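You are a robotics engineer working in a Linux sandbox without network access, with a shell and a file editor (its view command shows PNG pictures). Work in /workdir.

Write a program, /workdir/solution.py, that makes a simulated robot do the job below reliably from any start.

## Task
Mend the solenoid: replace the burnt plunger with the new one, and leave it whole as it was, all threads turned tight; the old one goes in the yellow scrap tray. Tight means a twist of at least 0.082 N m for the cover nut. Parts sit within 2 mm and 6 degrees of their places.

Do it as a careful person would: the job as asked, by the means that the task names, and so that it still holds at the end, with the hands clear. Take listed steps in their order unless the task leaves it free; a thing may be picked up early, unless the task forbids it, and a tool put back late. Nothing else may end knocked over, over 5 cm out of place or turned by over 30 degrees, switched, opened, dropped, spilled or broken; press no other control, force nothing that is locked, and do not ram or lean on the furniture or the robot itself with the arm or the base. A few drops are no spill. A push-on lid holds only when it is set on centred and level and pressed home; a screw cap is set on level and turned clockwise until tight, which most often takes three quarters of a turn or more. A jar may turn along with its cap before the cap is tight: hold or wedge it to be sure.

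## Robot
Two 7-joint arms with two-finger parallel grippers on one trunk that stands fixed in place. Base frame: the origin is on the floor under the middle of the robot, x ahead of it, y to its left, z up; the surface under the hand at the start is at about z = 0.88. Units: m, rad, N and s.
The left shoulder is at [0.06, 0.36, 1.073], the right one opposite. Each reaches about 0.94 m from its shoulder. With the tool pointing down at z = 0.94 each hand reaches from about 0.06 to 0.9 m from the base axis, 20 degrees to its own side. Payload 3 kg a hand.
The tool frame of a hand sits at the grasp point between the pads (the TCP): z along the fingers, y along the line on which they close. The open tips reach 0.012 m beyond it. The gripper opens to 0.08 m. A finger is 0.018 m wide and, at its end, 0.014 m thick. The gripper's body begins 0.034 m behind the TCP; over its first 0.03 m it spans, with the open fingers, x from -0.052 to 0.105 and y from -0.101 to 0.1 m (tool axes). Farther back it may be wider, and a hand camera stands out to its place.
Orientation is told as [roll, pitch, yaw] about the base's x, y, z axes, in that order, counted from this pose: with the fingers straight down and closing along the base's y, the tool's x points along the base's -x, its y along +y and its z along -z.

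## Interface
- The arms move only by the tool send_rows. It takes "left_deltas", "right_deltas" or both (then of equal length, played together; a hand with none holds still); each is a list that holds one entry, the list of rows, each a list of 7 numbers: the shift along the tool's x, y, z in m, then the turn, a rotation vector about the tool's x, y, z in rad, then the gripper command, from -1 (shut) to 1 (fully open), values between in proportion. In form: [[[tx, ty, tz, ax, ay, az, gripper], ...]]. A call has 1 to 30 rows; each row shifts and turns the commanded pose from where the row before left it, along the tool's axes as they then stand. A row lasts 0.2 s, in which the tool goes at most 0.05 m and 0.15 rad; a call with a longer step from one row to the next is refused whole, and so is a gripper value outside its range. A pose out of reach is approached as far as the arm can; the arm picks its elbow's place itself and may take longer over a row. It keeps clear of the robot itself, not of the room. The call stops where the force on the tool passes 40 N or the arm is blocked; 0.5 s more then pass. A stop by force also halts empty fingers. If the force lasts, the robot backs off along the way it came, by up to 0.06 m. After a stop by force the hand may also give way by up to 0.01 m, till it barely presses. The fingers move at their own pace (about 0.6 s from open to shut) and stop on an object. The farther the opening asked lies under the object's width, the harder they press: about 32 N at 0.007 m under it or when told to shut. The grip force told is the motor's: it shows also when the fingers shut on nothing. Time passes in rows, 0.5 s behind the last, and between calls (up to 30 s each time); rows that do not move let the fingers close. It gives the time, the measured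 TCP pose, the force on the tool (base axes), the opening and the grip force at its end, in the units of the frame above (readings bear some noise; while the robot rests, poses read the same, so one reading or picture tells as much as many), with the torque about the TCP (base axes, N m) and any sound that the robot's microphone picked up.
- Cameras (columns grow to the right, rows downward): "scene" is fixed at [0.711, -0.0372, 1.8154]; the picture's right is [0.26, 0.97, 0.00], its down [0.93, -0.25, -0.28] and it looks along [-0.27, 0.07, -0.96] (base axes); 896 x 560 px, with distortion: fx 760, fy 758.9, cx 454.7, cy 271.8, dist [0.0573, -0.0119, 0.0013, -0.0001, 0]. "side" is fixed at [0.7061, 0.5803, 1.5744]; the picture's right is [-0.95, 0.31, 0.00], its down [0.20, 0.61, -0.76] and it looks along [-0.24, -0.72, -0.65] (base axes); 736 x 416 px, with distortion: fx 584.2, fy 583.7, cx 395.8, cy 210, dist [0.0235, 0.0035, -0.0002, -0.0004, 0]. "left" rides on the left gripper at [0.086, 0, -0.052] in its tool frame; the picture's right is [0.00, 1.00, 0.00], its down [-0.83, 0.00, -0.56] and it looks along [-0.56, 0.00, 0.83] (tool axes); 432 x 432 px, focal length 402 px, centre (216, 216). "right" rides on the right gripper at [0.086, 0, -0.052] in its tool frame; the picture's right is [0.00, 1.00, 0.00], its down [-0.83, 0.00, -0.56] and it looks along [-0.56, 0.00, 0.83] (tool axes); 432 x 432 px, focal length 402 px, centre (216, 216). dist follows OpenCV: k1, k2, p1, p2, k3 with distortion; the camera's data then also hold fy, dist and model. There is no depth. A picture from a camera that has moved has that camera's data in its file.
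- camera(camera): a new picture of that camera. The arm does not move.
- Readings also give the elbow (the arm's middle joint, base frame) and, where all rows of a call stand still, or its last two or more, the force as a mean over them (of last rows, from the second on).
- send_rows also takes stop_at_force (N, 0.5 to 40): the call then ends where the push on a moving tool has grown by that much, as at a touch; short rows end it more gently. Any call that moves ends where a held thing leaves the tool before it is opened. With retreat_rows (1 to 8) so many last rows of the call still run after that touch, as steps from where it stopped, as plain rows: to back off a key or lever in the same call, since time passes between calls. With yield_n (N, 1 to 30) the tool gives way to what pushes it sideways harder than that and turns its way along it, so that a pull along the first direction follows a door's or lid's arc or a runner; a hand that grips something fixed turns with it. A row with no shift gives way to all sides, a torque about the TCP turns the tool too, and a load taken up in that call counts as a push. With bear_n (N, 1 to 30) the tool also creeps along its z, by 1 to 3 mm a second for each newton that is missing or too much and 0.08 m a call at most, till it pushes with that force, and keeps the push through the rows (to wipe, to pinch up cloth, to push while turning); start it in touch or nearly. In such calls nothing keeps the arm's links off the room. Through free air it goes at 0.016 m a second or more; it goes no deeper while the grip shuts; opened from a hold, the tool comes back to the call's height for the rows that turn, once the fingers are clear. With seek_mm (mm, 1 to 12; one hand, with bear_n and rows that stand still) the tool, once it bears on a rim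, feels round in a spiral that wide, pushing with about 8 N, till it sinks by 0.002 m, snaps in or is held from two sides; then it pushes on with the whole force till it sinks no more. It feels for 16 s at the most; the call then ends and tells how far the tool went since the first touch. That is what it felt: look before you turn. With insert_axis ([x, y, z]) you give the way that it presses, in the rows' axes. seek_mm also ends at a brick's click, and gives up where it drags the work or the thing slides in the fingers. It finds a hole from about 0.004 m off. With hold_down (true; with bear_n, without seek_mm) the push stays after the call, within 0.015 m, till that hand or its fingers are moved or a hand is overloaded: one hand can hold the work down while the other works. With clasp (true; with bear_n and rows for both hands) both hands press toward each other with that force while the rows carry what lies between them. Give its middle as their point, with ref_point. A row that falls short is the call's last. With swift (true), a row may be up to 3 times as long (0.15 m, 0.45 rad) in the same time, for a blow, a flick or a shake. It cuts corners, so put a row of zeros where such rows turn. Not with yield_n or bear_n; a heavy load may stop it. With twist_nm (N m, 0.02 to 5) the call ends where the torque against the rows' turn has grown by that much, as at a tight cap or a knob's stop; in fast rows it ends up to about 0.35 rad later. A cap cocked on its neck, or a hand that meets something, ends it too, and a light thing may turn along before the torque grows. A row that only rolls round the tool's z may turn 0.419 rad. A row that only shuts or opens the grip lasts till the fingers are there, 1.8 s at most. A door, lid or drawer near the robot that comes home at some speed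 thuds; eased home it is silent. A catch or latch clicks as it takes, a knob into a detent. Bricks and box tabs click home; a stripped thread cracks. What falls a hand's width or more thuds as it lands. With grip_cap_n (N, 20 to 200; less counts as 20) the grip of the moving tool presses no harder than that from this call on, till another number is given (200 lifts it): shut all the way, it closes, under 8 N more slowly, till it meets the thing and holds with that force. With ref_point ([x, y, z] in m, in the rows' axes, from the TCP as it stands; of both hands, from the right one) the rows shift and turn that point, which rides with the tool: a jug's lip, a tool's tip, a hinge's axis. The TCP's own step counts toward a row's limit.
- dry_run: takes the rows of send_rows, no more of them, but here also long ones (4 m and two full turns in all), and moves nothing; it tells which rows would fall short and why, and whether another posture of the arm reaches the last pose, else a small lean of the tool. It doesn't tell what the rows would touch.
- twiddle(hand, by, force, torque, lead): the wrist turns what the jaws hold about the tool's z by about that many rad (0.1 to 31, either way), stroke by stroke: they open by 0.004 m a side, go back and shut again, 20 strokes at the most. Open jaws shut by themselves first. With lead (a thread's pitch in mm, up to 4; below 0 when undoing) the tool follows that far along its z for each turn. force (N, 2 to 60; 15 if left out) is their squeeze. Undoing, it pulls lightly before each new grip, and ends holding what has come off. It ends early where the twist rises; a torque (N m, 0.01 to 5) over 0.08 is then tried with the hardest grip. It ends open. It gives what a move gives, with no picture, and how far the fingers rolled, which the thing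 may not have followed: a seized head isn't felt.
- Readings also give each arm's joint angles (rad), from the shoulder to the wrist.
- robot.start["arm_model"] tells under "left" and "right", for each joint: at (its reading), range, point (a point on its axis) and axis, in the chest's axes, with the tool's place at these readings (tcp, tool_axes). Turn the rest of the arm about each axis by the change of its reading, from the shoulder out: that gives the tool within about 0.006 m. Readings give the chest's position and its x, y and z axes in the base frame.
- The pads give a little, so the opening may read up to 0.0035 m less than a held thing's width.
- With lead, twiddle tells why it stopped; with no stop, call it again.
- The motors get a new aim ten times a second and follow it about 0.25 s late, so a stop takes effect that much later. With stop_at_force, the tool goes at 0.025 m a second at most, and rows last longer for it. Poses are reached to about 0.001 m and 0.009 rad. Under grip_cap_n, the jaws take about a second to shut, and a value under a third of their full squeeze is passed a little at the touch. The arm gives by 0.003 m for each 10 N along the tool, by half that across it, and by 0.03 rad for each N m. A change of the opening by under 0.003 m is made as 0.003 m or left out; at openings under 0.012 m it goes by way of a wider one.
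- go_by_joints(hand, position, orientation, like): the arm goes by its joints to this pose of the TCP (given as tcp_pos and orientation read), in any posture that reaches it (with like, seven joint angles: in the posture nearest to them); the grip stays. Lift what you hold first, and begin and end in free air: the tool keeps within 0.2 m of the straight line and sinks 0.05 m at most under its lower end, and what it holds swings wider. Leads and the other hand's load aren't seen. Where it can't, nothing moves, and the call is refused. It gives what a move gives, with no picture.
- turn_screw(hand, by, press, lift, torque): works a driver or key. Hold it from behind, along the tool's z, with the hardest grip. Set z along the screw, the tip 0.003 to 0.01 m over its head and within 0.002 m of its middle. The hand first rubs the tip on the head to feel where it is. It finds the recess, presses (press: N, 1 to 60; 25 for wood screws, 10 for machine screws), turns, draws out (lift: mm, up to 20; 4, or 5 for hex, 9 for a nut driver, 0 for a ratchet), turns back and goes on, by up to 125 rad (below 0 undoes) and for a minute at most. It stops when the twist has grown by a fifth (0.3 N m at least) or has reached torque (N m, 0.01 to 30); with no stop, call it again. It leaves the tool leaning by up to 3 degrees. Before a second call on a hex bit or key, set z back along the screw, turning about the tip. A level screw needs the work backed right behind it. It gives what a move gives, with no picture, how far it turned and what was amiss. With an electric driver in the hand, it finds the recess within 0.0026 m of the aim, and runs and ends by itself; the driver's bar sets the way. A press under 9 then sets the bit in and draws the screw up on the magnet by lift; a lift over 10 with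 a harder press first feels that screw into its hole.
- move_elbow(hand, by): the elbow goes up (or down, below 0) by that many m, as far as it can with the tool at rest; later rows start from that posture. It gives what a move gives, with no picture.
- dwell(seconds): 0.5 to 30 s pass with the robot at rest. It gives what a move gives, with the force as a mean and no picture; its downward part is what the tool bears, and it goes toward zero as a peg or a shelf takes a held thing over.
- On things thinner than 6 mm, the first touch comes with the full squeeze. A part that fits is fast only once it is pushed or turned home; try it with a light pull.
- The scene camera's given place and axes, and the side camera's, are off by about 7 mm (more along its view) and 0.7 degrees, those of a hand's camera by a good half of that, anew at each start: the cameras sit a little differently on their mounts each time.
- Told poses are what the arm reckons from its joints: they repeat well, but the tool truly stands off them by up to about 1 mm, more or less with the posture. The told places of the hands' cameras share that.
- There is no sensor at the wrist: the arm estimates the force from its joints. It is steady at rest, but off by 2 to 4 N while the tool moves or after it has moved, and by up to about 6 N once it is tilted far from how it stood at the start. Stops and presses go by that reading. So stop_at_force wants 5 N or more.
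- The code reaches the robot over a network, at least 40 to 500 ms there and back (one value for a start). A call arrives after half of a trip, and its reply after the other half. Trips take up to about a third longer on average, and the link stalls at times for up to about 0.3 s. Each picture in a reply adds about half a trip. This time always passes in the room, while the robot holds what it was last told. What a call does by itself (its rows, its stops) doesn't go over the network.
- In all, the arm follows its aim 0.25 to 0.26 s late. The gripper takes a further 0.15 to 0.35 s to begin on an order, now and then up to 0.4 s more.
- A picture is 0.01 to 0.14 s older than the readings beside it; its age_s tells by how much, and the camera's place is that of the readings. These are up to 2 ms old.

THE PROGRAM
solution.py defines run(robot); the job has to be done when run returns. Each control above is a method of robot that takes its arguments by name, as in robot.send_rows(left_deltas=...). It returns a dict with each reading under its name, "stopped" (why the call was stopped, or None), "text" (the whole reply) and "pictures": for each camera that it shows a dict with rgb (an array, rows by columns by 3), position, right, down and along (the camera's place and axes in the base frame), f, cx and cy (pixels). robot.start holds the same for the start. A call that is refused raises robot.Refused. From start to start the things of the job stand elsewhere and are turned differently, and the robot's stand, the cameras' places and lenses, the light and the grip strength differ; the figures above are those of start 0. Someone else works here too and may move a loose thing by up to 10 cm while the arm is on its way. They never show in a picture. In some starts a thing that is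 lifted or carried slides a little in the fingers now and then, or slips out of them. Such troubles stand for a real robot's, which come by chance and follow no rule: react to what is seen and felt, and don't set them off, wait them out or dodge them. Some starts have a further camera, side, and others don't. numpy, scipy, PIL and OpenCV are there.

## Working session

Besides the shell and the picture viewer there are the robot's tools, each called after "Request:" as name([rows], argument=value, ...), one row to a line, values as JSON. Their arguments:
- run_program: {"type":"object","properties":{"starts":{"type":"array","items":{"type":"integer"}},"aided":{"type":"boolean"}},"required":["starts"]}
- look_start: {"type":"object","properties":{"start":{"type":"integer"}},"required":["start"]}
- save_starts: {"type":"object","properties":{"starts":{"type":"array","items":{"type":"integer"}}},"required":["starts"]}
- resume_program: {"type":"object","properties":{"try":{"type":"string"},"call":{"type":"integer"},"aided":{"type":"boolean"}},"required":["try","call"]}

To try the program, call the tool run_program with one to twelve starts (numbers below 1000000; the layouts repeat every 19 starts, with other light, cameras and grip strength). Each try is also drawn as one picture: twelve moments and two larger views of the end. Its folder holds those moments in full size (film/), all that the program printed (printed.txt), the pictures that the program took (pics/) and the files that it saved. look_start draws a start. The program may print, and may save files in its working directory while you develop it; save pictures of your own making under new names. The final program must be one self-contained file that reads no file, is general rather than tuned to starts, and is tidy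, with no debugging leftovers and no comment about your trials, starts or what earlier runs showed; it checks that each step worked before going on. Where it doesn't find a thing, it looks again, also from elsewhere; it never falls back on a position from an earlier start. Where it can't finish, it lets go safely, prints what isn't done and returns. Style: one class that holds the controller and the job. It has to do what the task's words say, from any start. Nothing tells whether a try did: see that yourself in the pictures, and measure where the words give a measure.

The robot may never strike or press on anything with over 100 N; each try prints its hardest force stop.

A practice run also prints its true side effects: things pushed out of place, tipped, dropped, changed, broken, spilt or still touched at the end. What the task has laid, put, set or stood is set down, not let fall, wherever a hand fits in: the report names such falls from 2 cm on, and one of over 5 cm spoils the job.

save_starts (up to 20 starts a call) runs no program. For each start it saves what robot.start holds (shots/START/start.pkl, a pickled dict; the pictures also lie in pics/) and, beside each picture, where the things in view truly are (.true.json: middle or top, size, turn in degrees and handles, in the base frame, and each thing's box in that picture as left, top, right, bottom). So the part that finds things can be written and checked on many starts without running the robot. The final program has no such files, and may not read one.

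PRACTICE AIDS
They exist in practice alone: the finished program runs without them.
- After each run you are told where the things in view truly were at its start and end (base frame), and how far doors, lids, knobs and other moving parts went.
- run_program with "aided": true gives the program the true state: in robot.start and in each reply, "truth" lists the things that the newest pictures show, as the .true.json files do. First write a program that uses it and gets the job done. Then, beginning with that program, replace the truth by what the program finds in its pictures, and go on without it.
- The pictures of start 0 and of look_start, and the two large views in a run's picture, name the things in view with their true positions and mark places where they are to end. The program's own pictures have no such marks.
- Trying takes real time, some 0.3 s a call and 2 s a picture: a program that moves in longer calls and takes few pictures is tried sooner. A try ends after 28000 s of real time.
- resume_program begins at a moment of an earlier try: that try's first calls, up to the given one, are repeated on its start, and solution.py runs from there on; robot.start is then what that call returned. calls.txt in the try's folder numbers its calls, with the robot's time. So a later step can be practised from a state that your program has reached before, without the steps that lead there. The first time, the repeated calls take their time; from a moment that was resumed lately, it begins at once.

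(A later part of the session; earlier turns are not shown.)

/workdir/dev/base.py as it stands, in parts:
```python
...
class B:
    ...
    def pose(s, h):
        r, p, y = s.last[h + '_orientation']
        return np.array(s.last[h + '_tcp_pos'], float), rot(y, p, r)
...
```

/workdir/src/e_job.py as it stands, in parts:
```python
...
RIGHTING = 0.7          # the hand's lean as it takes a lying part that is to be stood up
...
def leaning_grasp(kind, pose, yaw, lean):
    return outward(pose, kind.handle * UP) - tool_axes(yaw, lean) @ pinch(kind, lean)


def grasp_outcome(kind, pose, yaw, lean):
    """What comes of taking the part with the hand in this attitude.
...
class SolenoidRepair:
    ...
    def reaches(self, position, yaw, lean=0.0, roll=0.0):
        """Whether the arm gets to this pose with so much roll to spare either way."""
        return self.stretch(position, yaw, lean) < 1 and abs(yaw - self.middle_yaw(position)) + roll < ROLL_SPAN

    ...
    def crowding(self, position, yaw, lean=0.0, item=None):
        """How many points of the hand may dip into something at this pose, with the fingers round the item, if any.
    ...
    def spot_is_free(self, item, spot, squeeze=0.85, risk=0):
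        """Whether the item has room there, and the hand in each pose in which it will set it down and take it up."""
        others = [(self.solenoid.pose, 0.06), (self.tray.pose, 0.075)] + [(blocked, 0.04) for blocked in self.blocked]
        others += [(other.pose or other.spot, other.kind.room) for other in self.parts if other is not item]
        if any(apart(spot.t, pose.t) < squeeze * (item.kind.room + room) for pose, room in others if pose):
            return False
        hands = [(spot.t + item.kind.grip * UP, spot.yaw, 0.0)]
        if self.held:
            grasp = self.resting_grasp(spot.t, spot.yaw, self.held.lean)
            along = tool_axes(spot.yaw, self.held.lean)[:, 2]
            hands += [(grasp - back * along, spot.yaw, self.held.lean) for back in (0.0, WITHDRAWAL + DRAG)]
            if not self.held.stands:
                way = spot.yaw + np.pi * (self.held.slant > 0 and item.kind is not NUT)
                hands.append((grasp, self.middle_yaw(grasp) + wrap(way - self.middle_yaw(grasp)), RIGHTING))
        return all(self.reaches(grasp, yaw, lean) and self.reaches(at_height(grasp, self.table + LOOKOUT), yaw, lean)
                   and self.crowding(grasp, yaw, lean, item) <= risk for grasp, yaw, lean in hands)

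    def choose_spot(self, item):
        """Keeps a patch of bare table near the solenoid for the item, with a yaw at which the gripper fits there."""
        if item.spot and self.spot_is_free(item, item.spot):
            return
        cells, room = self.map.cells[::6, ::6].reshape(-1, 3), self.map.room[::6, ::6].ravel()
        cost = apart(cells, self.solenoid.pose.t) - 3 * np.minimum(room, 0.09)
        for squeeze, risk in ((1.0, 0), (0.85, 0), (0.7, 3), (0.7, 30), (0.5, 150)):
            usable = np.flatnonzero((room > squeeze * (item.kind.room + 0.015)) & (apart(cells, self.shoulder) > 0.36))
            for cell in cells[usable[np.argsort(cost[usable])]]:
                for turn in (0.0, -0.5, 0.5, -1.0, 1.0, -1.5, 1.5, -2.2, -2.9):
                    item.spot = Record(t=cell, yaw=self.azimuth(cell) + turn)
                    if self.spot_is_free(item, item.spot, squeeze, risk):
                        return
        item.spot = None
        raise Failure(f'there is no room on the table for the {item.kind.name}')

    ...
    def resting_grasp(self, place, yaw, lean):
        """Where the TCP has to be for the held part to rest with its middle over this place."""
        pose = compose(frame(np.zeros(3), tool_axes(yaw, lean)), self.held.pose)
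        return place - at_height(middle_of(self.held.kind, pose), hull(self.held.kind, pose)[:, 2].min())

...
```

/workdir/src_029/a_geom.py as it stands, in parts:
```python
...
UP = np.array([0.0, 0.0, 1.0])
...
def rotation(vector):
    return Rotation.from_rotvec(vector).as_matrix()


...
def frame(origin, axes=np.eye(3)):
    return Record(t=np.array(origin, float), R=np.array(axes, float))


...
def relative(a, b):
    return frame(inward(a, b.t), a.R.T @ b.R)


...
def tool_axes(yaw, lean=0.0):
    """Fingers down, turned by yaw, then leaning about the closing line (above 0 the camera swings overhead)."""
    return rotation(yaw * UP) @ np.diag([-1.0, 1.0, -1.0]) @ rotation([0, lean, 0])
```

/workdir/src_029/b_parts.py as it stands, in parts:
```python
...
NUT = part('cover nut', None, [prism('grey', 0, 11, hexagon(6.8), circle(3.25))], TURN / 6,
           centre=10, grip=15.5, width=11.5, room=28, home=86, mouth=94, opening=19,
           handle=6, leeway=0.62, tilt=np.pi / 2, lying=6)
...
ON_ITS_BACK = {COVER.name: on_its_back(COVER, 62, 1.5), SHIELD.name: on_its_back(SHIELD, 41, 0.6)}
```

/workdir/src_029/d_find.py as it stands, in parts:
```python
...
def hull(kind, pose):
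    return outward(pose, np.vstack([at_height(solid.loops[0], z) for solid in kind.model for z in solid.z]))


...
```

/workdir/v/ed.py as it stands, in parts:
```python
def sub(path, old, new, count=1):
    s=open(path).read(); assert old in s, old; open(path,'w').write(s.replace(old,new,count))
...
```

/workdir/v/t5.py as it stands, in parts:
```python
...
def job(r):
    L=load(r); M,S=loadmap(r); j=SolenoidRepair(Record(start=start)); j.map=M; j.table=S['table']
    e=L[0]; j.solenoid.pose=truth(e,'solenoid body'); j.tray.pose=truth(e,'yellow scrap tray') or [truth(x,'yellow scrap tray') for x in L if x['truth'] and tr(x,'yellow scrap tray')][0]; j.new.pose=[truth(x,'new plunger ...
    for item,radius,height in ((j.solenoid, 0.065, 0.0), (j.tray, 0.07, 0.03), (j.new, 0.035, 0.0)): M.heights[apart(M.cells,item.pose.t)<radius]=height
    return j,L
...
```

Request:
run_program(starts=[163,164,165,166,167,168,170,178], aided=true)

```text
start 163: the program ran to its end; ended at 1412 s after 563 calls; force stops 0; side effects: none; picture: runs/031_start163/film.png
truly, at the start (base frame, m): solenoid body middle [0.501, 0.118, 0.927], turned -115.0 degrees; new plunger middle [0.622, 0.08, 0.911], turned -175.0 degrees; cover seal middle [0.502, 0.118, 0.954], turned -115.0 degrees; solenoid cover middle [0.503, 0.117, 0.966], turned -115.0 degrees; cover nut middle [0.531, 0.104, 0.965], turned -115.0 degrees; cover nut middle [0.493, 0.159, 0.965], turned -115.0 degrees; cover nut middle [0.465, 0.099, 0.965], turned -115.0 degrees; yellow scrap tray top [0.548, -0.202, 0.884], turned -80.0 degrees; yellow scrap tray middle [0.548, -0.202, 0.894], turned -80.0 degrees; shaft nut middle [0.765, 0.28, 1.026], turned -70.0 degrees; ribbed pulley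 middle [0.765, 0.28, 1.017], turned -70.0 degrees; vice jaw middle [0.81, -0.278, 0.958], slid to 0.03 (shut 0.0, open 0.09); wooden plunger block middle [0.511, -0.005, 0.891], turned -86.0 degrees; pulley-up alternator middle [0.765, 0.28, 0.956], turned -70.0 degrees; fitted regulator middle [0.741, 0.5, 1.022], turned -90.0 degrees; vice handle middle [0.81, -0.366, 0.942], turned to 2160.0 degrees (shut 0.0, open 6480.0)
truly, at the end (base frame, m): solenoid body middle [0.501, 0.117, 0.927], turned -112.0 degrees; new plunger middle [0.496, 0.119, 0.931], turned -78.0 degrees; cover seal middle [0.502, 0.117, 0.954], turned -112.0 degrees; solenoid cover middle [0.502, 0.117, 0.966], turned -112.0 degrees; cover nut middle [0.5, 0.362, 0.885], turned 32.0 degrees; cover nut middle [0.541, 0.259, 0.886], turned 88.0 degrees; cover nut middle [0.62, 0.314, 0.885], turned -35.0 degrees; burnt plunger middle [0.525, -0.184, 0.901], turned 40.0 degrees; yellow scrap tray top [0.548, -0.202, 0.884], turned -80.0 degrees; fitted regulator middle [0.741, 0.5, 1.022], turned -90.0 degrees
truly, parts that move: vice jaw slides from 0 (shut) to 90 (open) mm: 30 at the start, 30 to 30 on the way, 30 at the end; vice handle turns from 0 (shut) to 6480 (open) degrees: 2160 at the start, 2160 to 2160 on the way, 2160 at the end; upper right drawer slides from 0 (shut) to 320 (open) mm: 0 at the start, 0 to 0 on the way, 0 at the end; upper middle drawer slides from 0 (shut) to 320 (open) mm: 0 at the start, 0 to 0 on the way, 0 at the end; lower right drawer slides from 0 (shut) to 320 (open) mm: 0 at the start, 0 to 0 on the way, 0 at the end; lower middle drawer slides from 0 (shut) to 320 (open) mm: 0 at the start, 0 to 0 on the way, 0 at the end
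Trying again: the cover nut slipped out of the fingers.
Trying again: the burnt plunger slipped out of the fingers.
Trying again: the arc shield is no longer under the hand.
Giving up: there is no room on the table for the cover nut. Not done: screw on cover nut 1; screw on cover nut 2; screw on cover nut 3.

start 164: the program ran to its end; ended at 1000 s after 452 calls; force stops 0; side effects: none; picture: runs/031_start164/film.png
truly, at the start (base frame, m): solenoid body middle [0.601, 0.273, 0.927], turned -73.0 degrees; new plunger middle [0.557, 0.166, 0.911], turned 163.0 degrees; cover seal middle [0.602, 0.273, 0.954], turned -73.0 degrees; solenoid cover middle [0.603, 0.274, 0.966], turned -73.0 degrees; cover nut middle [0.633, 0.282, 0.965], turned -73.0 degrees; cover nut middle [0.568, 0.298, 0.965], turned -73.0 degrees; cover nut middle [0.587, 0.234, 0.965], turned -73.0 degrees; yellow scrap tray top [0.592, -0.069, 0.884], turned -103.0 degrees; yellow scrap tray middle [0.592, -0.069, 0.894], turned -103.0 degrees; wooden plunger block middle [0.638, 0.135, 0.891], turned -55.0 degrees; shaft nut middle [0.865, 0.43, 1.026], turned -70.0 degrees; ribbed pulley middle [0.865, 0.43, 1.017], turned -70.0 degrees; fitted regulator middle [0.841, 0.65, 1.022], turned -90.0 degrees; regulator screw middle [0.851, 0.626, 1.009], turned -90.0 degrees
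truly, at the end (base frame, m): solenoid body middle [0.601, 0.273, 0.927], turned -72.0 degrees; new plunger middle [0.596, 0.271, 0.931], turned 141.0 degrees; arc shield middle [0.606, 0.498, 0.893], turned 146.0 degrees; cover seal middle [0.602, 0.274, 0.954], turned -72.0 degrees; solenoid cover middle [0.6, 0.386, 0.889], turned -15.0 degrees; cover nut middle [0.542, 0.38, 0.885], turned 155.0 degrees; cover nut middle [0.717, 0.563, 0.886], turned 122.0 degrees; cover nut middle [0.65, 0.359, 0.886], turned 50.0 degrees; burnt plunger middle [0.58, -0.061, 0.915], turned -103.0 degrees; yellow scrap tray top [0.592, -0.069, 0.884], turned -103.0 degrees
truly, parts that move: upper right drawer slides from 0 (shut) to 320 (open) mm: 0 at the start, 0 to 0 on the way, 0 at the end; lower right drawer slides from 0 (shut) to 320 (open) mm: 0 at the start, 0 to 0 on the way, 0 at the end; upper middle drawer slides from 0 (shut) to 320 (open) mm: 0 at the start, 0 to 0 on the way, 0 at the end; vice jaw slides from 0 (shut) to 90 (open) mm: 30 at the start, 30 to 30 on the way, 30 at the end; vice handle turns from 0 (shut) to 6480 (open) degrees: 2160 at the start, 2160 to 2160 on the way, 2160 at the end
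Trying again: the cover nut slipped out of the fingers.
Trying again: the cover nut slipped out of the fingers.
Trying again: the cover slipped out of the fingers.
Trying again: the arc shield slipped out of the fingers.
Trying again: the new plunger slipped out of the fingers.
Trying again: the hand met something on its way to the arc shield.
Giving up: there is no room on the table for the arc shield. Not done: fit the arc shield; fit the cover; screw on cover nut 1; screw on cover nut 2; screw on cover nut 3.

start 165: the program ran to its end; ended at 1552 s after 620 calls; force stops 0; side effects: none; picture: runs/031_start165/film.png
truly, at the start (base frame, m): solenoid body middle [0.68, 0.14, 0.927], turned -81.0 degrees; new plunger middle [0.765, -0.107, 0.911], turned -162.0 degrees; cover seal middle [0.682, 0.14, 0.954], turned -81.0 degrees; solenoid cover middle [0.683, 0.141, 0.966], turned -81.0 degrees; cover nut middle [0.713, 0.146, 0.965], turned -81.0 degrees; cover nut middle [0.651, 0.169, 0.965], turned -81.0 degrees; cover nut middle [0.662, 0.103, 0.965], turned -81.0 degrees; yellow scrap tray top [0.643, -0.204, 0.884], turned -76.0 degrees; yellow scrap tray middle [0.643, -0.204, 0.894], turned -76.0 degrees; wooden plunger block middle [0.574, -0.066, 0.891], turned -59.0 degrees; shaft nut middle [0.865, 0.28, 1.026], turned -70.0 degrees; ribbed pulley middle [0.865, 0.28, 1.017], turned -70.0 degrees
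truly, at the end (base frame, m): solenoid body middle [0.695, 0.136, 0.927], turned -95.0 degrees; new plunger middle [0.689, 0.136, 0.931], turned -19.0 degrees; cover seal middle [0.697, 0.136, 0.954], turned -95.0 degrees; solenoid cover middle [0.697, 0.136, 0.966], turned -95.0 degrees; cover nut middle [0.728, 0.132, 0.965], turned 29.0 degrees; cover nut middle [0.674, 0.171, 0.965], turned 29.0 degrees; cover nut middle [0.667, 0.105, 0.965], turned 31.0 degrees; burnt plunger middle [0.639, -0.196, 0.915], turned -38.0 degrees; yellow scrap tray top [0.643, -0.204, 0.884], turned -76.0 degrees
truly, parts that move: upper right drawer slides from 0 (shut) to 320 (open) mm: 0 at the start, 0 to 0 on the way, 0 at the end; upper middle drawer slides from 0 (shut) to 320 (open) mm: 0 at the start, 0 to 0 on the way, 0 at the end; vice jaw slides from 0 (shut) to 90 (open) mm: 30 at the start, 30 to 30 on the way, 30 at the end; vice handle turns from 0 (shut) to 6480 (open) degrees: 2160 at the start, 2160 to 2160 on the way, 2160 at the end
Trying again: the cover slipped out of the fingers.
Trying again: the hand met something on its way to the cover.
Trying again: the arc shield slipped out of the fingers.
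Trying again: the solenoid is not where it was.
The solenoid is mended.

start 166: the program ran to its end; ended at 1051 s after 448 calls; force stops 0; side effects: sol worn was dropped, not set down; picture: runs/031_start166/film.png
truly, at the start (base frame, m): solenoid body middle [0.563, 0.284, 0.927], turned -79.0 degrees; new plunger middle [0.619, 0.17, 0.911], turned -152.0 degrees; cover seal middle [0.564, 0.284, 0.954], turned -79.0 degrees; solenoid cover middle [0.565, 0.285, 0.966], turned -79.0 degrees; cover nut middle [0.595, 0.29, 0.965], turned -79.0 degrees; cover nut middle [0.532, 0.312, 0.965], turned -79.0 degrees; cover nut middle [0.545, 0.246, 0.965], turned -79.0 degrees; yellow scrap tray top [0.595, -0.108, 0.884], turned -111.0 degrees; yellow scrap tray middle [0.595, -0.108, 0.894], turned -111.0 degrees; wooden plunger block middle [0.632, 0.082, 0.891], turned -125.0 degrees; fitted regulator middle [0.791, 0.6, 1.022], turned -90.0 degrees; shaft nut middle [0.815, 0.38, 1.026], turned -70.0 degrees; ribbed pulley middle [0.815, 0.38, 1.017], turned -70.0 degrees; pulley-up alternator middle [0.815, 0.38, 0.956], turned -70.0 degrees; rusty rotor middle [0.813, 0.12, 0.929], turned -90.0 degrees; clean alternator middle [0.82, 0.6, 0.956], turned -90.0 degrees
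truly, at the end (base frame, m): solenoid body middle [0.563, 0.282, 0.927], turned -76.0 degrees; new plunger middle [0.619, 0.17, 0.911], turned -152.0 degrees; arc shield middle [0.616, 0.34, 0.89], turned -50.0 degrees; cover seal middle [0.565, 0.283, 0.954], turned -76.0 degrees; solenoid cover middle [0.549, 0.398, 0.889], turned -177.0 degrees; cover nut middle [0.54, 0.457, 0.885], turned -170.0 degrees; cover nut middle [0.661, 0.466, 0.885], turned 100.0 degrees; cover nut middle [0.517, 0.106, 0.885], turned 148.0 degrees; burnt plunger middle [0.6, 0.102, 0.91], turned -95.0 degrees; yellow scrap tray top [0.595, -0.108, 0.884], turned -111.0 degrees
truly, parts that move: upper right drawer slides from 0 (shut) to 320 (open) mm: 0 at the start, 0 to 0 on the way, 0 at the end; upper middle drawer slides from 0 (shut) to 320 (open) mm: 0 at the start, 0 to 0 on the way, 0 at the end; vice jaw slides from 0 (shut) to 90 (open) mm: 30 at the start, 30 to 30 on the way, 30 at the end; vice handle turns from 0 (shut) to 6480 (open) degrees: 2160 at the start, 2160 to 2160 on the way, 2160 at the end
Trying again: the cover nut slipped out of the fingers.
Trying again: the cover slipped out of the fingers.
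Trying again: the arc shield slipped out of the fingers.
Trying again: the burnt plunger slipped out of the fingers.
Giving up: the burnt plunger is nowhere to be seen. Not done: put the burnt plunger in the scrap tray; fit the new plunger; fit the arc shield; fit the cover; screw on cover nut 1; screw on cover nut 2; screw on cover nut 3.

start 167: the program ran to its end; ended at 995 s after 397 calls; force stops 0; side effects: none; picture: runs/031_start167/film.png
truly, at the start (base frame, m): solenoid body middle [0.546, 0.014, 0.927], turned -85.0 degrees; new plunger middle [0.554, 0.144, 0.911], turned 51.0 degrees; cover seal middle [0.547, 0.014, 0.954], turned -85.0 degrees; solenoid cover middle [0.548, 0.015, 0.966], turned -85.0 degrees; cover nut middle [0.579, 0.017, 0.965], turned -85.0 degrees; cover nut middle [0.518, 0.045, 0.965], turned -85.0 degrees; cover nut middle [0.524, -0.021, 0.965], turned -85.0 degrees; yellow scrap tray top [0.544, -0.21, 0.884], turned -93.0 degrees; yellow scrap tray middle [0.544, -0.21, 0.894], turned -93.0 degrees; vice jaw middle [0.86, -0.328, 0.958], slid to 0.03 (shut 0.0, open 0.09); wooden plunger block middle [0.539, -0.1, 0.891], turned -83.0 degrees; shaft nut middle [0.815, 0.23, 1.026], turned -70.0 degrees; ribbed pulley middle [0.815, 0.23, 1.017], turned -70.0 degrees; vice handle middle [0.86, -0.415, 0.942], turned to 2160.0 degrees (shut 0.0, open 6480.0); pulley-up alternator middle [0.815, 0.23, 0.956], turned -70.0 degrees; rusty rotor middle [0.813, -0.03, 0.929], turned -90.0 degrees
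truly, at the end (base frame, m): solenoid body middle [0.546, 0.015, 0.927], turned -83.0 degrees; new plunger middle [0.554, 0.144, 0.911], turned 51.0 degrees; arc shield middle [0.563, 0.264, 0.89], turned -98.0 degrees; cover seal middle [0.546, 0.016, 0.954], turned -83.0 degrees; solenoid cover middle [0.665, 0.221, 0.889], turned -46.0 degrees; cover nut middle [0.623, 0.288, 0.885], turned -156.0 degrees; cover nut middle [0.562, 0.336, 0.885], turned 87.0 degrees; cover nut middle [0.66, 0.335, 0.885], turned 148.0 degrees; burnt plunger middle [0.538, 0.022, 0.956], turned -46.0 degrees; yellow scrap tray top [0.544, -0.21, 0.884], turned -93.0 degrees
truly, parts that move: vice jaw slides from 0 (shut) to 90 (open) mm: 30 at the start, 30 to 30 on the way, 30 at the end; vice handle turns from 0 (shut) to 6480 (open) degrees: 2160 at the start, 2160 to 2160 on the way, 2160 at the end; upper right drawer slides from 0 (shut) to 320 (open) mm: 0 at the start, 0 to 0 on the way, 0 at the end; upper middle drawer slides from 0 (shut) to 320 (open) mm: 0 at the start, 0 to 0 on the way, 0 at the end
Trying again: the burnt plunger slipped out of the fingers.
Giving up: the burnt plunger is nowhere to be seen. Not done: put the burnt plunger in the scrap tray; fit the new plunger; fit the arc shield; fit the cover; screw on cover nut 1; screw on cover nut 2; screw on cover nut 3.

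start 168: the program ran to its end; ended at 1645 s after 657 calls; force stops 0; side effects: none; picture: runs/031_start168/film.png
truly, at the start (base frame, m): solenoid body middle [0.658, 0.147, 0.927], turned -165.0 degrees; new plunger middle [0.538, -0.064, 0.911], turned -114.0 degrees; cover seal middle [0.658, 0.146, 0.954], turned -165.0 degrees; solenoid cover middle [0.658, 0.145, 0.966], turned -165.0 degrees; cover nut middle [0.666, 0.115, 0.965], turned -165.0 degrees; cover nut middle [0.683, 0.179, 0.965], turned -165.0 degrees; cover nut middle [0.619, 0.162, 0.965], turned -165.0 degrees; yellow scrap tray top [0.379, -0.189, 0.884], turned -152.0 degrees; rusty rotor middle [0.695, -0.172, 0.929], turned -135.0 degrees; wooden plunger block middle [0.472, 0.012, 0.891], turned -123.0 degrees; yellow scrap tray middle [0.379, -0.189, 0.894], turned -152.0 degrees; bright rotor middle [0.78, -0.087, 0.929], turned -135.0 degrees; shaft nut middle [0.88, 0.011, 1.026], turned -115.0 degrees; vice jaw middle [0.518, -0.416, 0.958], slid to 0.03 (shut 0.0, open 0.09); ribbed pulley middle [0.88, 0.011, 1.017], turned -115.0 degrees
truly, at the end (base frame, m): solenoid body middle [0.659, 0.15, 0.927], turned -170.0 degrees; new plunger middle [0.659, 0.155, 0.931], turned 159.0 degrees; cover seal middle [0.659, 0.148, 0.954], turned -170.0 degrees; solenoid cover middle [0.66, 0.147, 0.966], turned -170.0 degrees; cover nut middle [0.517, -0.213, 0.885], turned -50.0 degrees; cover nut middle [0.688, 0.18, 0.965], turned -42.0 degrees; cover nut middle [0.779, 0.046, 0.886], turned -19.0 degrees; burnt plunger middle [0.407, -0.198, 0.901], turned -122.0 degrees; yellow scrap tray top [0.379, -0.188, 0.884], turned -152.0 degrees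; vice jaw middle [0.518, -0.416, 0.958], slid to 0.03 (shut 0.0, open 0.09)
truly, parts that move: vice jaw slides from 0 (shut) to 90 (open) mm: 30 at the start, 30 to 30 on the way, 30 at the end; upper right drawer slides from 0 (shut) to 320 (open) mm: 0 at the start, 0 to 0 on the way, 0 at the end; vice handle turns from 0 (shut) to 6480 (open) degrees: 2160 at the start, 2160 to 2160 on the way, 2160 at the end; lower right drawer slides from 0 (shut) to 320 (open) mm: 0 at the start, 0 to 0 on the way, 0 at the end
Trying again: the cover nut slipped out of the fingers.
Trying again: the new plunger slipped out of the fingers.
Trying again: the hand met something on its way to the cover nut.
Trying again: the hand met something on its way to the cover nut.
Trying again: the hand met something on its way to the cover nut.
Trying again: the hand met something on its way to the cover nut.
Trying again: the hand met something on its way to the cover nut.
Trying again: the hand met something on its way to the cover nut.
Trying again: stopped in row 5 (left hand): the arm was blocked (hand on something outside); the commanded pose is now the measured one.
Trying again: stopped in row 26 (left hand): the arm was blocked (forearm on something outside); the commanded pose is now the measured one.
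Trying again: the hand met something on its way to the cover nut.
Trying again: the hand met something on its way to the cover nut.
Trying again: the hand met something on its way to the cover nut.
Trying again: the hand met something on its way to the cover nut.
Trying again: the hand met something on its way to the cover nut.
Trying again: the hand met something on its way to the cover nut.
Trying again: the hand met something on its way to the cover nut.
Trying again: the fingers missed the cover nut.
Giving up: it went wrong at every try. Not done: screw on cover nut 2; screw on cover nut 3.

start 170: the program ran to its end; ended at 1468 s after 549 calls; force stops 0; side effects: none; picture: runs/031_start170/film.png
truly, at the start (base frame, m): solenoid body middle [0.73, 0.254, 0.927], turned -100.0 degrees; new plunger middle [0.627, 0.253, 0.911], turned -144.0 degrees; cover seal middle [0.731, 0.254, 0.954], turned -100.0 degrees; solenoid cover middle [0.732, 0.254, 0.966], turned -100.0 degrees; cover nut middle [0.762, 0.248, 0.965], turned -100.0 degrees; cover nut middle [0.711, 0.291, 0.965], turned -100.0 degrees; cover nut middle [0.7, 0.226, 0.965], turned -100.0 degrees; yellow scrap tray top [0.767, -0.001, 0.884], turned -92.0 degrees; wooden plunger block middle [0.627, 0.096, 0.891], turned -116.0 degrees; yellow scrap tray middle [0.767, -0.001, 0.894], turned -92.0 degrees
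truly, at the end (base frame, m): solenoid body middle [0.738, 0.252, 0.927], turned -106.0 degrees; new plunger middle [0.733, 0.253, 0.931], turned -86.0 degrees; cover seal middle [0.74, 0.252, 0.954], turned -106.0 degrees; solenoid cover middle [0.741, 0.252, 0.966], turned -106.0 degrees; cover nut middle [0.77, 0.243, 0.965], turned 18.0 degrees; cover nut middle [0.724, 0.29, 0.965], turned 21.0 degrees; cover nut middle [0.706, 0.226, 0.965], turned 20.0 degrees; burnt plunger middle [0.756, 0.003, 0.915], turned 160.0 degrees; yellow scrap tray top [0.767, -0.001, 0.884], turned -92.0 degrees
truly, parts that move: upper right drawer slides from 0 (shut) to 320 (open) mm: 0 at the start, 0 to 0 on the way, 0 at the end; vice jaw slides from 0 (shut) to 90 (open) mm: 30 at the start, 30 to 30 on the way, 30 at the end; upper middle drawer slides from 0 (shut) to 320 (open) mm: 0 at the start, 0 to 0 on the way, 0 at the end; vice handle turns from 0 (shut) to 6480 (open) degrees: 2160 at the start, 2160 to 2160 on the way, 2160 at the end
Trying again: the cover slipped out of the fingers.
Trying again: the hand met something on its way to the cover.
Trying again: the fingers missed the cover.
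The solenoid is mended.

start 178: the program ran to its end; ended at 1888 s after 792 calls; force stops 0; side effects: none; picture: runs/031_start178/film.png
truly, at the start (base frame, m): solenoid body middle [0.723, 0.068, 0.927], turned -88.0 degrees; new plunger middle [0.555, 0.191, 0.911], turned -42.0 degrees; cover seal middle [0.724, 0.068, 0.954], turned -88.0 degrees; solenoid cover middle [0.725, 0.068, 0.966], turned -88.0 degrees; cover nut middle [0.756, 0.069, 0.965], turned -88.0 degrees; cover nut middle [0.697, 0.1, 0.965], turned -88.0 degrees; cover nut middle [0.7, 0.033, 0.965], turned -88.0 degrees; yellow scrap tray top [0.684, -0.125, 0.884], turned -123.0 degrees; shaft nut middle [0.865, 0.33, 1.026], turned -70.0 degrees; ribbed pulley middle [0.865, 0.33, 1.017], turned -70.0 degrees; yellow scrap tray middle [0.684, -0.125, 0.894], turned -123.0 degrees; pulley-up alternator middle [0.865, 0.33, 0.956], turned -70.0 degrees; bright rotor middle [0.863, 0.19, 0.929], turned -90.0 degrees; wooden plunger block middle [0.619, 0.0, 0.891], turned -80.0 degrees; vice jaw middle [0.91, -0.228, 0.958], slid to 0.03 (shut 0.0, open 0.09); vice handle middle [0.91, -0.316, 0.942], turned to 2160.0 degrees (shut 0.0, open 6480.0)
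truly, at the end (base frame, m): solenoid body middle [0.729, 0.067, 0.927], turned -88.0 degrees; new plunger middle [0.724, 0.066, 0.931], turned -89.0 degrees; cover seal middle [0.731, 0.067, 0.954], turned -87.0 degrees; solenoid cover middle [0.732, 0.067, 0.966], turned -87.0 degrees; cover nut middle [0.762, 0.068, 0.965], turned 98.0 degrees; cover nut middle [0.703, 0.099, 0.965], turned -80.0 degrees; cover nut middle [0.706, 0.032, 0.965], turned 39.0 degrees; burnt plunger middle [0.7, -0.107, 0.901], turned -19.0 degrees; yellow scrap tray top [0.683, -0.124, 0.884], turned -123.0 degrees
truly, parts that move: vice jaw slides from 0 (shut) to 90 (open) mm: 30 at the start, 30 to 30 on the way, 30 at the end; vice handle turns from 0 (shut) to 6480 (open) degrees: 2160 at the start, 2160 to 2160 on the way, 2160 at the end; upper right drawer slides from 0 (shut) to 320 (open) mm: 0 at the start, 0 to 0 on the way, 0 at the end; upper middle drawer slides from 0 (shut) to 320 (open) mm: 0 at the start, 0 to 0 on the way, 0 at the end; lower right drawer slides from 0 (shut) to 320 (open) mm: 0 at the start, 0 to 0 on the way, 0 at the end
Trying again: the cover nut slipped out of the fingers.
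Trying again: the cover nut slipped out of the fingers.
Trying again: the cover slipped out of the fingers.
Trying again: the arc shield slipped out of the fingers.
Trying again: the new plunger slipped out of the fingers.
Trying again: the new plunger slipped out of the fingers.
Trying again: the cover slipped out of the fingers.
Trying again: the hand met something on its way to the cover.
Trying again: the cover nut is no longer under the hand.
The solenoid is mended.
```

```bash
cd /workdir; for s in 163 164; do echo "== $s"; grep -v "see solenoid\|twist\|pull\|studs\|hold\|home\|PECK" runs/031_start$s/trace.txt | tail -22 | cut -c1-210 | sed 's/np.float64//g'; done
```

```text
== 163
1163 c454 p116 set down new plunger [-0.35  0.23 -0.42] True 0.447
1173 c460 p117 see new plunger 1.0 [-0.79  1.03 -1.61]
1179 c463 p118 see new plunger 1.0 [ 0.13 -0.23  1.04]
1182 c465 p119 see new plunger 0.9778 [-0.31 -0.25 -1.01]
1188 c469 p120 held new plunger by far view [-0.01  0.   65.27] close [ 0.77  0.3  64.66] 0.7794 0.0113
1210 c483 p123 STEP fit the arc shield
1213 c486 p124 see arc shield 1.0 [ 0.19  0.25 -0.43]
1218 c488 p125 see arc shield None None
1218 c488 p125 SETBACK the arc shield is no longer under the hand
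1222 c491 p126 see arc shield None None
1222 c491 p126 SEARCH arc shield
1241 c504 p130 examine [0.51 0.3  0.88] [509.47 298.05 889.59] 0.0287 0.9648 True
1250 c507 p131 see arc shield 1.0 [-0.55  0.08  0.13]
1255 c509 p132 see arc shield 1.0 [ 0.19 -0.15 -0.35]
1260 c513 p133 held arc shield by far view [-0.12  0.   22.52] close [-0.39 -0.21 22.44] 0.925 0.0182
1280 c527 p136 STEP fit the cover
1285 c530 p137 see cover 1.0 [-0.4  -0.32  0.56]
1291 c532 p138 see cover 0.9744 [ 0.47 -0.08  0.66]
1296 c536 p139 held cover by far view [ 0.1   0.   16.14] close [ 0.42  0.11 17.42] 0.9367 0.0432
1318 c550 p142 STEP screw on cover nut 1
1318 c550 p142 ANYHOW cover nut -1.3287 0.0 crowding 0 cost 9.2634 {'slant': (-1.5341747073868843), 'skew': (1.6591970281288328e-16), 'stands': np.False_, 'lean': 0.0}
1332 c556 p142 FAIL there is no room on the table for the cover nut
== 164
 660 c316 p74 SEARCH new plunger
 670 c324 p78 examine [0.62 0.15 0.88] [638.85 135.79 901.54] 1.375 0.2163 False
 697 c335 p81 examine [0.6  0.35 0.88] [602.51 342.84 910.49] 0.0 0.1214 False
 719 c344 p85 examine [0.64 0.16 0.88] [638.61 135.62 902.59] 1.4027 0.2038 False
 744 c355 p89 examine [0.54 0.15 0.88] [541.58 149.47 897.04] 1.283 0.4209 True
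 744 c355 p89 ANYHOW new plunger -1.6342 0.7 crowding 2 cost 3.0441 {'slant': (-0.5829763024112733), 'skew': (1.6630957497443722e-16), 'stands': np.True_, 'lean': (-0.5829763024112
 785 c365 p89 set down new plunger [-0.01  0.72  0.65] True -0.585
 791 c371 p90 see new plunger 1.0 [-0.66 -1.15 -1.04]
 794 c374 p91 see new plunger 1.0 [-0.12 -0.49  0.58]
 797 c376 p92 see new plunger 1.0 [ 0.33  0.28 -0.71]
 802 c380 p93 held new plunger by far view [ 0.32  0.   65.38] close [ 0.73 -0.21 65.18] 0.8871 0.0112
 820 c394 p96 STEP fit the arc shield
 820 c394 p96 ANYHOW arc shield -2.345 -0.45 crowding 41 cost 16.7726 {'slant': (-2.829873179314003), 'skew': (8.550401674052537e-19), 'stands': np.False_, 'lean': -0.45}
 831 c398 p96 SETBACK the hand met something on its way to the arc shield
 834 c399 p96 SEARCH arc shield
 853 c412 p100 examine [0.63 0.36 0.88] [622.42 358.89 894.92] 2.3801 0.9328 True
 853 c412 p100 ANYHOW arc shield -2.0599 0.0 crowding 122 cost 17.208 {'slant': (-2.397414414354789), 'skew': (0.17858245577207565), 'stands': np.True_, 'lean': (-0.499999999999999
 882 c422 p100 set down arc shield [-0.16  9.46 17.79] True -0.5
 889 c425 p100 SEARCH arc shield
 907 c439 p104 examine [0.61 0.5  0.88] [606.41 498.22 892.68] 2.1757 0.9286 True
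 907 c439 p104 ANYHOW arc shield 1.2969 -0.3 crowding 0 cost 3.5116 {'slant': (1.8757495635383226), 'skew': (1.230967232744573e-16), 'stands': np.True_, 'lean': (0.8000000000000014
 922 c445 p104 FAIL there is no room on the table for the arc shield
```

```bash
cd /workdir && cat src/b_parts.py | sed -n 55,102p; cat > v/t9.py <<'E'
exec(open('/workdir/v/t5.py').read().split("if __name__=='__main__':\n    ims")[0])
def held(j,item,kind,pose,yaw,lean):
    g=leaning_grasp(kind,pose,yaw,lean); h=grasp_outcome(kind,pose,yaw,lean); h.item,h.kind,h.pose=item,kind,relative(frame(g,tool_axes(yaw,lean)),pose); h.pose.t[1]=0; j.held=h; item.kind=kind; print(h.slant,h.stands,h.lean)
def lying(kind,xy,tilt,bear):
    R=rotation(np.array([0,0,bear]))@rotation(np.array([0,tilt,0])); p=frame(np.r_[xy,0.],R); p.t[2]=j.table-hull(kind,p)[:,2].min(); return p
for r,kind,tilt,lean,flip in (('031_start163',NUT,1.534,0.,0),('031_start164',ON_ITS_BACK['arc shield'],2.1757,-.3,0)):
    j,L=job(r); j.new.pose=None; item=j.nuts[0] if kind is NUT else j.shield
    held(j,item,kind,lying(kind,[.6,.3],tilt,np.pi if kind is not NUT else 0.),0.,lean)
    spot=np.array([.58,.42,j.table])
    for yaw in (0,1.5,-1.5):
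        g=j.resting_grasp(spot,yaw,j.held.lean); print(yaw,g,j.crowding(g,yaw,j.held.lean,item),j.crowding(g,yaw,RIGHTING,item),j.reaches(g,yaw,j.held.lean))
    try: j.choose_spot(item); print(item.spot)
    except Failure as f: print(f)
E
python v/t9.py
```

```text
    model = []
    for number, stud in enumerate(STUDS):
        if number in bare:
            model += [prism('grey', z, z + 3, circle(3.6, stud)), prism('steel', z + 3, 92.2, circle(3.1, stud)),
                      prism('steel', 92.2, 94.1, circle(2.1, stud))]
        else:
            model.append(prism('grey', z, 94, circle(7.2, stud)))
    return model


def part(name, colour, model, period=None, tilt=None, leeway=1.0, **sizes):
    """A kind of thing. Its origin is the middle of its foot, and period the turn after which it looks the same.

    centre: height of the patch by which it is spotted     grip: height of the TCP when it is picked up
    width: the fingers' gap on it                          room: radius of bare table that it and the fingers need
    home: height of its foot in the solenoid               mouth: height of its foot as it enters
    take: height of the TCP when it is taken out           opening: the fingers' gap on their way in
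    handle: height at which it is gripped when fallen      leeway: tilt from which it drops back on its foot
    One that topples easily then lies at tilt, with its middle at the height lying.
    """
    radius = max(apart(solid.loops[0], (0, 0)).max() for solid in model)
    return Record(name=name, colour=colour, model=model, period=period, tilt=tilt, leeway=leeway, radius=radius,
                  height=max(solid.z[1] for solid in model), portable='grip' in sizes, upturned=False,
                  **{key: size * MM for key, size in sizes.items()})


def on_its_back(kind, width, handle):
    """The part as it is handled when upside down: taken across its flange and stood on edge, so that it tips over."""
    return Record(**{**vars(kind), 'upturned': True, 'leeway': 2.0, 'width': width * MM, 'handle': handle * MM})


SEAL_MODEL = [prism('grey', 40, 72, lugged(31.5, 7.5, 20), circle(24)),
              prism('blue', 72, 77, lugged(33.35, 7.85, 21.6), circle(23.6))]
PLUNGER_SIZES = dict(centre=40, grip=64, width=11, room=35, home=20, mouth=41, take=84, opening=15.5,
                     handle=55, leeway=0.08, tilt=1.32, lying=17.3)
OPEN = part('solenoid', 'blue', SEAL_MODEL + unmeasured(stud_model(77, range(3))), TURN / 3, centre=75)
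CLOSED = part('solenoid', 'gold', SEAL_MODEL + cover_model(77, False) + stud_model(80, ()), TURN / 3, centre=85)
TRAY = part('scrap tray', 'yellow', [prism('yellow', 0, 27, oblong(115, 90))], np.pi, centre=14)
NUT = part('cover nut', None, [prism('grey', 0, 11, hexagon(6.8), circle(3.25))], TURN / 6,
           centre=10, grip=15.5, width=11.5, room=28, home=86, mouth=94, opening=19,
           handle=6, leeway=0.62, tilt=np.pi / 2, lying=6)
COVER = part('cover', 'gold', cover_model(0, True), TURN / 3,
             centre=7, grip=17.5, width=43.3, room=50, home=77, mouth=94, take=94.5, opening=54, handle=11)
SHIELD = part('arc shield', 'red', [prism('red', 0, 1.2, circle(20.9)), prism('red', 1.2, 18.7, circle(9.3))],
              centre=5, grip=22, width=17.8, room=34, home=61, mouth=82, take=88.5, opening=25, handle=13.5)
BURNT = part('burnt plunger', None, plunger_model('grey'), **PLUNGER_SIZES)
NEW = part('new plunger', 'orange', plunger_model('orange'), **PLUNGER_SIZES)
ON_ITS_BACK = {COVER.name: on_its_back(COVER, 62, 1.5), SHIELD.name: on_its_back(SHIELD, 41, 0.6)}
-1.534 False 0.0
0 [0.58 0.42 0.89] 0 25 True
1.5 [0.58 0.42 0.89] 6 14 True
-1.5 [0.58 0.42 0.89] 0 2 True
namespace(t=array([0.5 , 0.28, 0.88]), yaw=np.float64(0.8151619575450693))
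1.8757000000000001 True 0.8000000000000014
0 [0.6  0.42 0.9 ] 91 72 True
1.5 [0.58 0.44 0.9 ] 3 0 True
-1.5 [0.58 0.4  0.9 ] 480 290 True
namespace(t=array([0.55, 0.42, 0.88]), yaw=np.float64(1.1126266270518894))
```

```bash
cd /workdir && python - <<'E'
exec(open('v/ed.py').read())
sub(J,"self.crowding(grasp, yaw, lean, item) <= risk for grasp, yaw, lean in hands)","self.crowding(grasp + 0.005 * UP, yaw, lean, item) <= risk for grasp, yaw, lean in hands)")
sub(J,"(0.7, 30), (0.5, 150)):","(0.7, 30), (0.5, 150), (0.5, np.inf)):")
E
for s in 166 167; do echo "== $s"; grep -A24 "DROPPED burnt" runs/031_start$s/trace.txt | cut -c1-130 ; done; grep -n "^def \|^[A-Z_]* *=" src/d_find.py
```

```text
== 166
 623 c261 p60 DROPPED burnt plunger 5 16 from centre 0.1931
 623 c261 p60 SETBACK the burnt plunger slipped out of the fingers
 625 c263 p60 SEARCH burnt plunger
 637 c273 p63 examine [0.58 0.09 0.88] [596.1  104.65 903.1 ] 1.2643 0.1552 False
 650 c275 p64 changes [[0.59 0.1 ]]
 664 c286 p67 examine [0.59 0.1  0.88] [585.37 112.09 911.  ] 0.0988 0.1417 False
 677 c289 p68 changes [[0.59 0.11]]
 679 c291 p69 changes [[0.59 0.11]]
 681 c293 p70 changes [[0.59 0.11]]
 683 c295 p71 changes [[0.44 0.38] [0.44 0.4 ] [0.44 0.43] [0.59 0.11]]
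 693 c302 p74 examine [0.44 0.38 0.88] [418.77 349.66 902.05] 1.2508 0.1614 False
 716 c310 p77 examine [0.44 0.4  0.88] [445.42 386.9  901.45] 1.3388 0.159 False
 739 c317 p80 examine [0.44 0.43 0.88] [420.88 474.43 897.3 ] 1.3337 0.1968 False
 753 c319 p81 changes []
 756 c321 p82 changes [[0.55 0.45]]
 770 c332 p85 examine [0.55 0.45 0.88] [533.12 426.43 909.35] 0.1398 0.0833 False
 782 c335 p86 changes [[0.44 0.3 ]]
 796 c346 p89 examine [0.44 0.3  0.88] [427.89 269.86 896.95] 1.3355 0.1524 False
 809 c349 p90 changes []
 810 c351 p91 changes []
 812 c353 p92 changes []
 833 c365 p95 examine [0.55 0.23 0.88] [580.72 215.7  896.79] 1.3206 0.169 False
 864 c376 p98 examine [0.59 0.24 0.88] [568.6  216.97 894.44] 1.2686 0.1503 False
 892 c388 p101 examine [0.51 0.26 0.88] [537.45 249.35 910.49] 0.0134 0.1326 False
 917 c397 p104 examine [0.61 0.28 0.88] [594.51 268.62 896.34] 1.3205 0.1215 False
== 167
 612 c241 p54 DROPPED burnt plunger 0 9 from centre 0.0694
 612 c241 p54 SETBACK the burnt plunger slipped out of the fingers
 614 c243 p54 SEARCH burnt plunger
 628 c249 p57 examine [ 0.54 -0.05  0.88] [539.4  -77.   895.69] 1.4221 0.1759 False
 640 c251 p58 changes [[ 0.44 -0.14] [ 0.44 -0.08]]
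 650 c257 p61 examine [ 0.44 -0.08  0.88] [440.76 -70.85 896.54] 1.4473 0.1729 False
 671 c263 p64 examine [ 0.44 -0.14  0.88] [ 444.86 -137.56  901.89] 1.2503 0.1591 False
 684 c265 p65 changes []
 686 c267 p66 changes [[0.44 0.13]]
 700 c278 p69 examine [0.44 0.13 0.88] [438.7  118.88 901.89] 1.3844 0.1381 False
 715 c281 p70 changes []
 717 c283 p71 changes []
 720 c285 p72 changes []
 722 c287 p73 changes [[0.57 0.32]]
 736 c298 p76 examine [0.57 0.32 0.88] [560.78 301.05 913.59] 0.0376 0.1097 False
 750 c301 p77 changes [[0.44 0.14]]
 752 c303 p78 changes []
 754 c305 p79 changes []
 755 c307 p80 changes []
 758 c309 p81 changes []
 759 c311 p82 changes []
 774 c317 p85 examine [ 0.53 -0.04  0.88] [547.04 -29.42 911.85] 0.0699 0.1713 False
 801 c327 p88 examine [ 0.57 -0.03  0.88] [556.67 -46.1  893.15] 1.4449 0.2007 False
 830 c336 p91 examine [ 0.49 -0.01  0.88] [533.92 -28.86 911.95] 0.0728 0.1418 False
 856 c346 p94 examine [0.6  0.01 0.88] [571.83  -2.3  896.35] 1.3012 0.1248 False
4:GOOD_FIT = 0.55
7:def standing_slack(kind, height=0.002):
11:def line_up(view, kind, guess, hidden=(), reach=36):
30:def colour_places(view, kind, table):
42:def find_part(view, kind, table, hidden=()):
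48:def track(view, kind, pose, hidden=()):
58:def counted_on(fit, old, kind):
65:def hull(kind, pose):
69:def middle_of(kind, pose):
73:NUT_CELL = 0.2 * MM
76:def plane_patch(view, pose, half, cell):
83:def nut_pattern(cell):
92:def facing_camera(view, point):
96:def nut_near(view, top, reach):
105:def nut_yaw(view, top):
130:STEP_UP = 4.5 * MM      # the solenoid's base plate and the tray's floor are about this high
133:def changed_places(before, after, cells, bare, known):
149:def wires(kind):
168:def edge_scores(view, edges, pose, blur, shifts=np.zeros((1, 3))):
187:def tilted(centre, height, tilt, way, yaw=0.0):
193:def polish(score, kind, pose, steps):
207:def fit_by_edges(views, kind, place):
224:def stamp(view, kind, pose):
236:def fit_by_colour(views, kind, place, solenoid, table):
272:def shows_orange(views, pose):
280:def finger_marks(gap):
288:def finger_slopes(view, mount, shifts, offsets):
299:def mount_by_fingers(views, mount):
308:def mount_by_solenoid(views, fits, mount):
334:MAP_CELL = 2 * MM
337:def map_value(layer, corner, points):
341:def bare_table(views, cells):
363:def map_table(views, table, centre, half=0.5):
```

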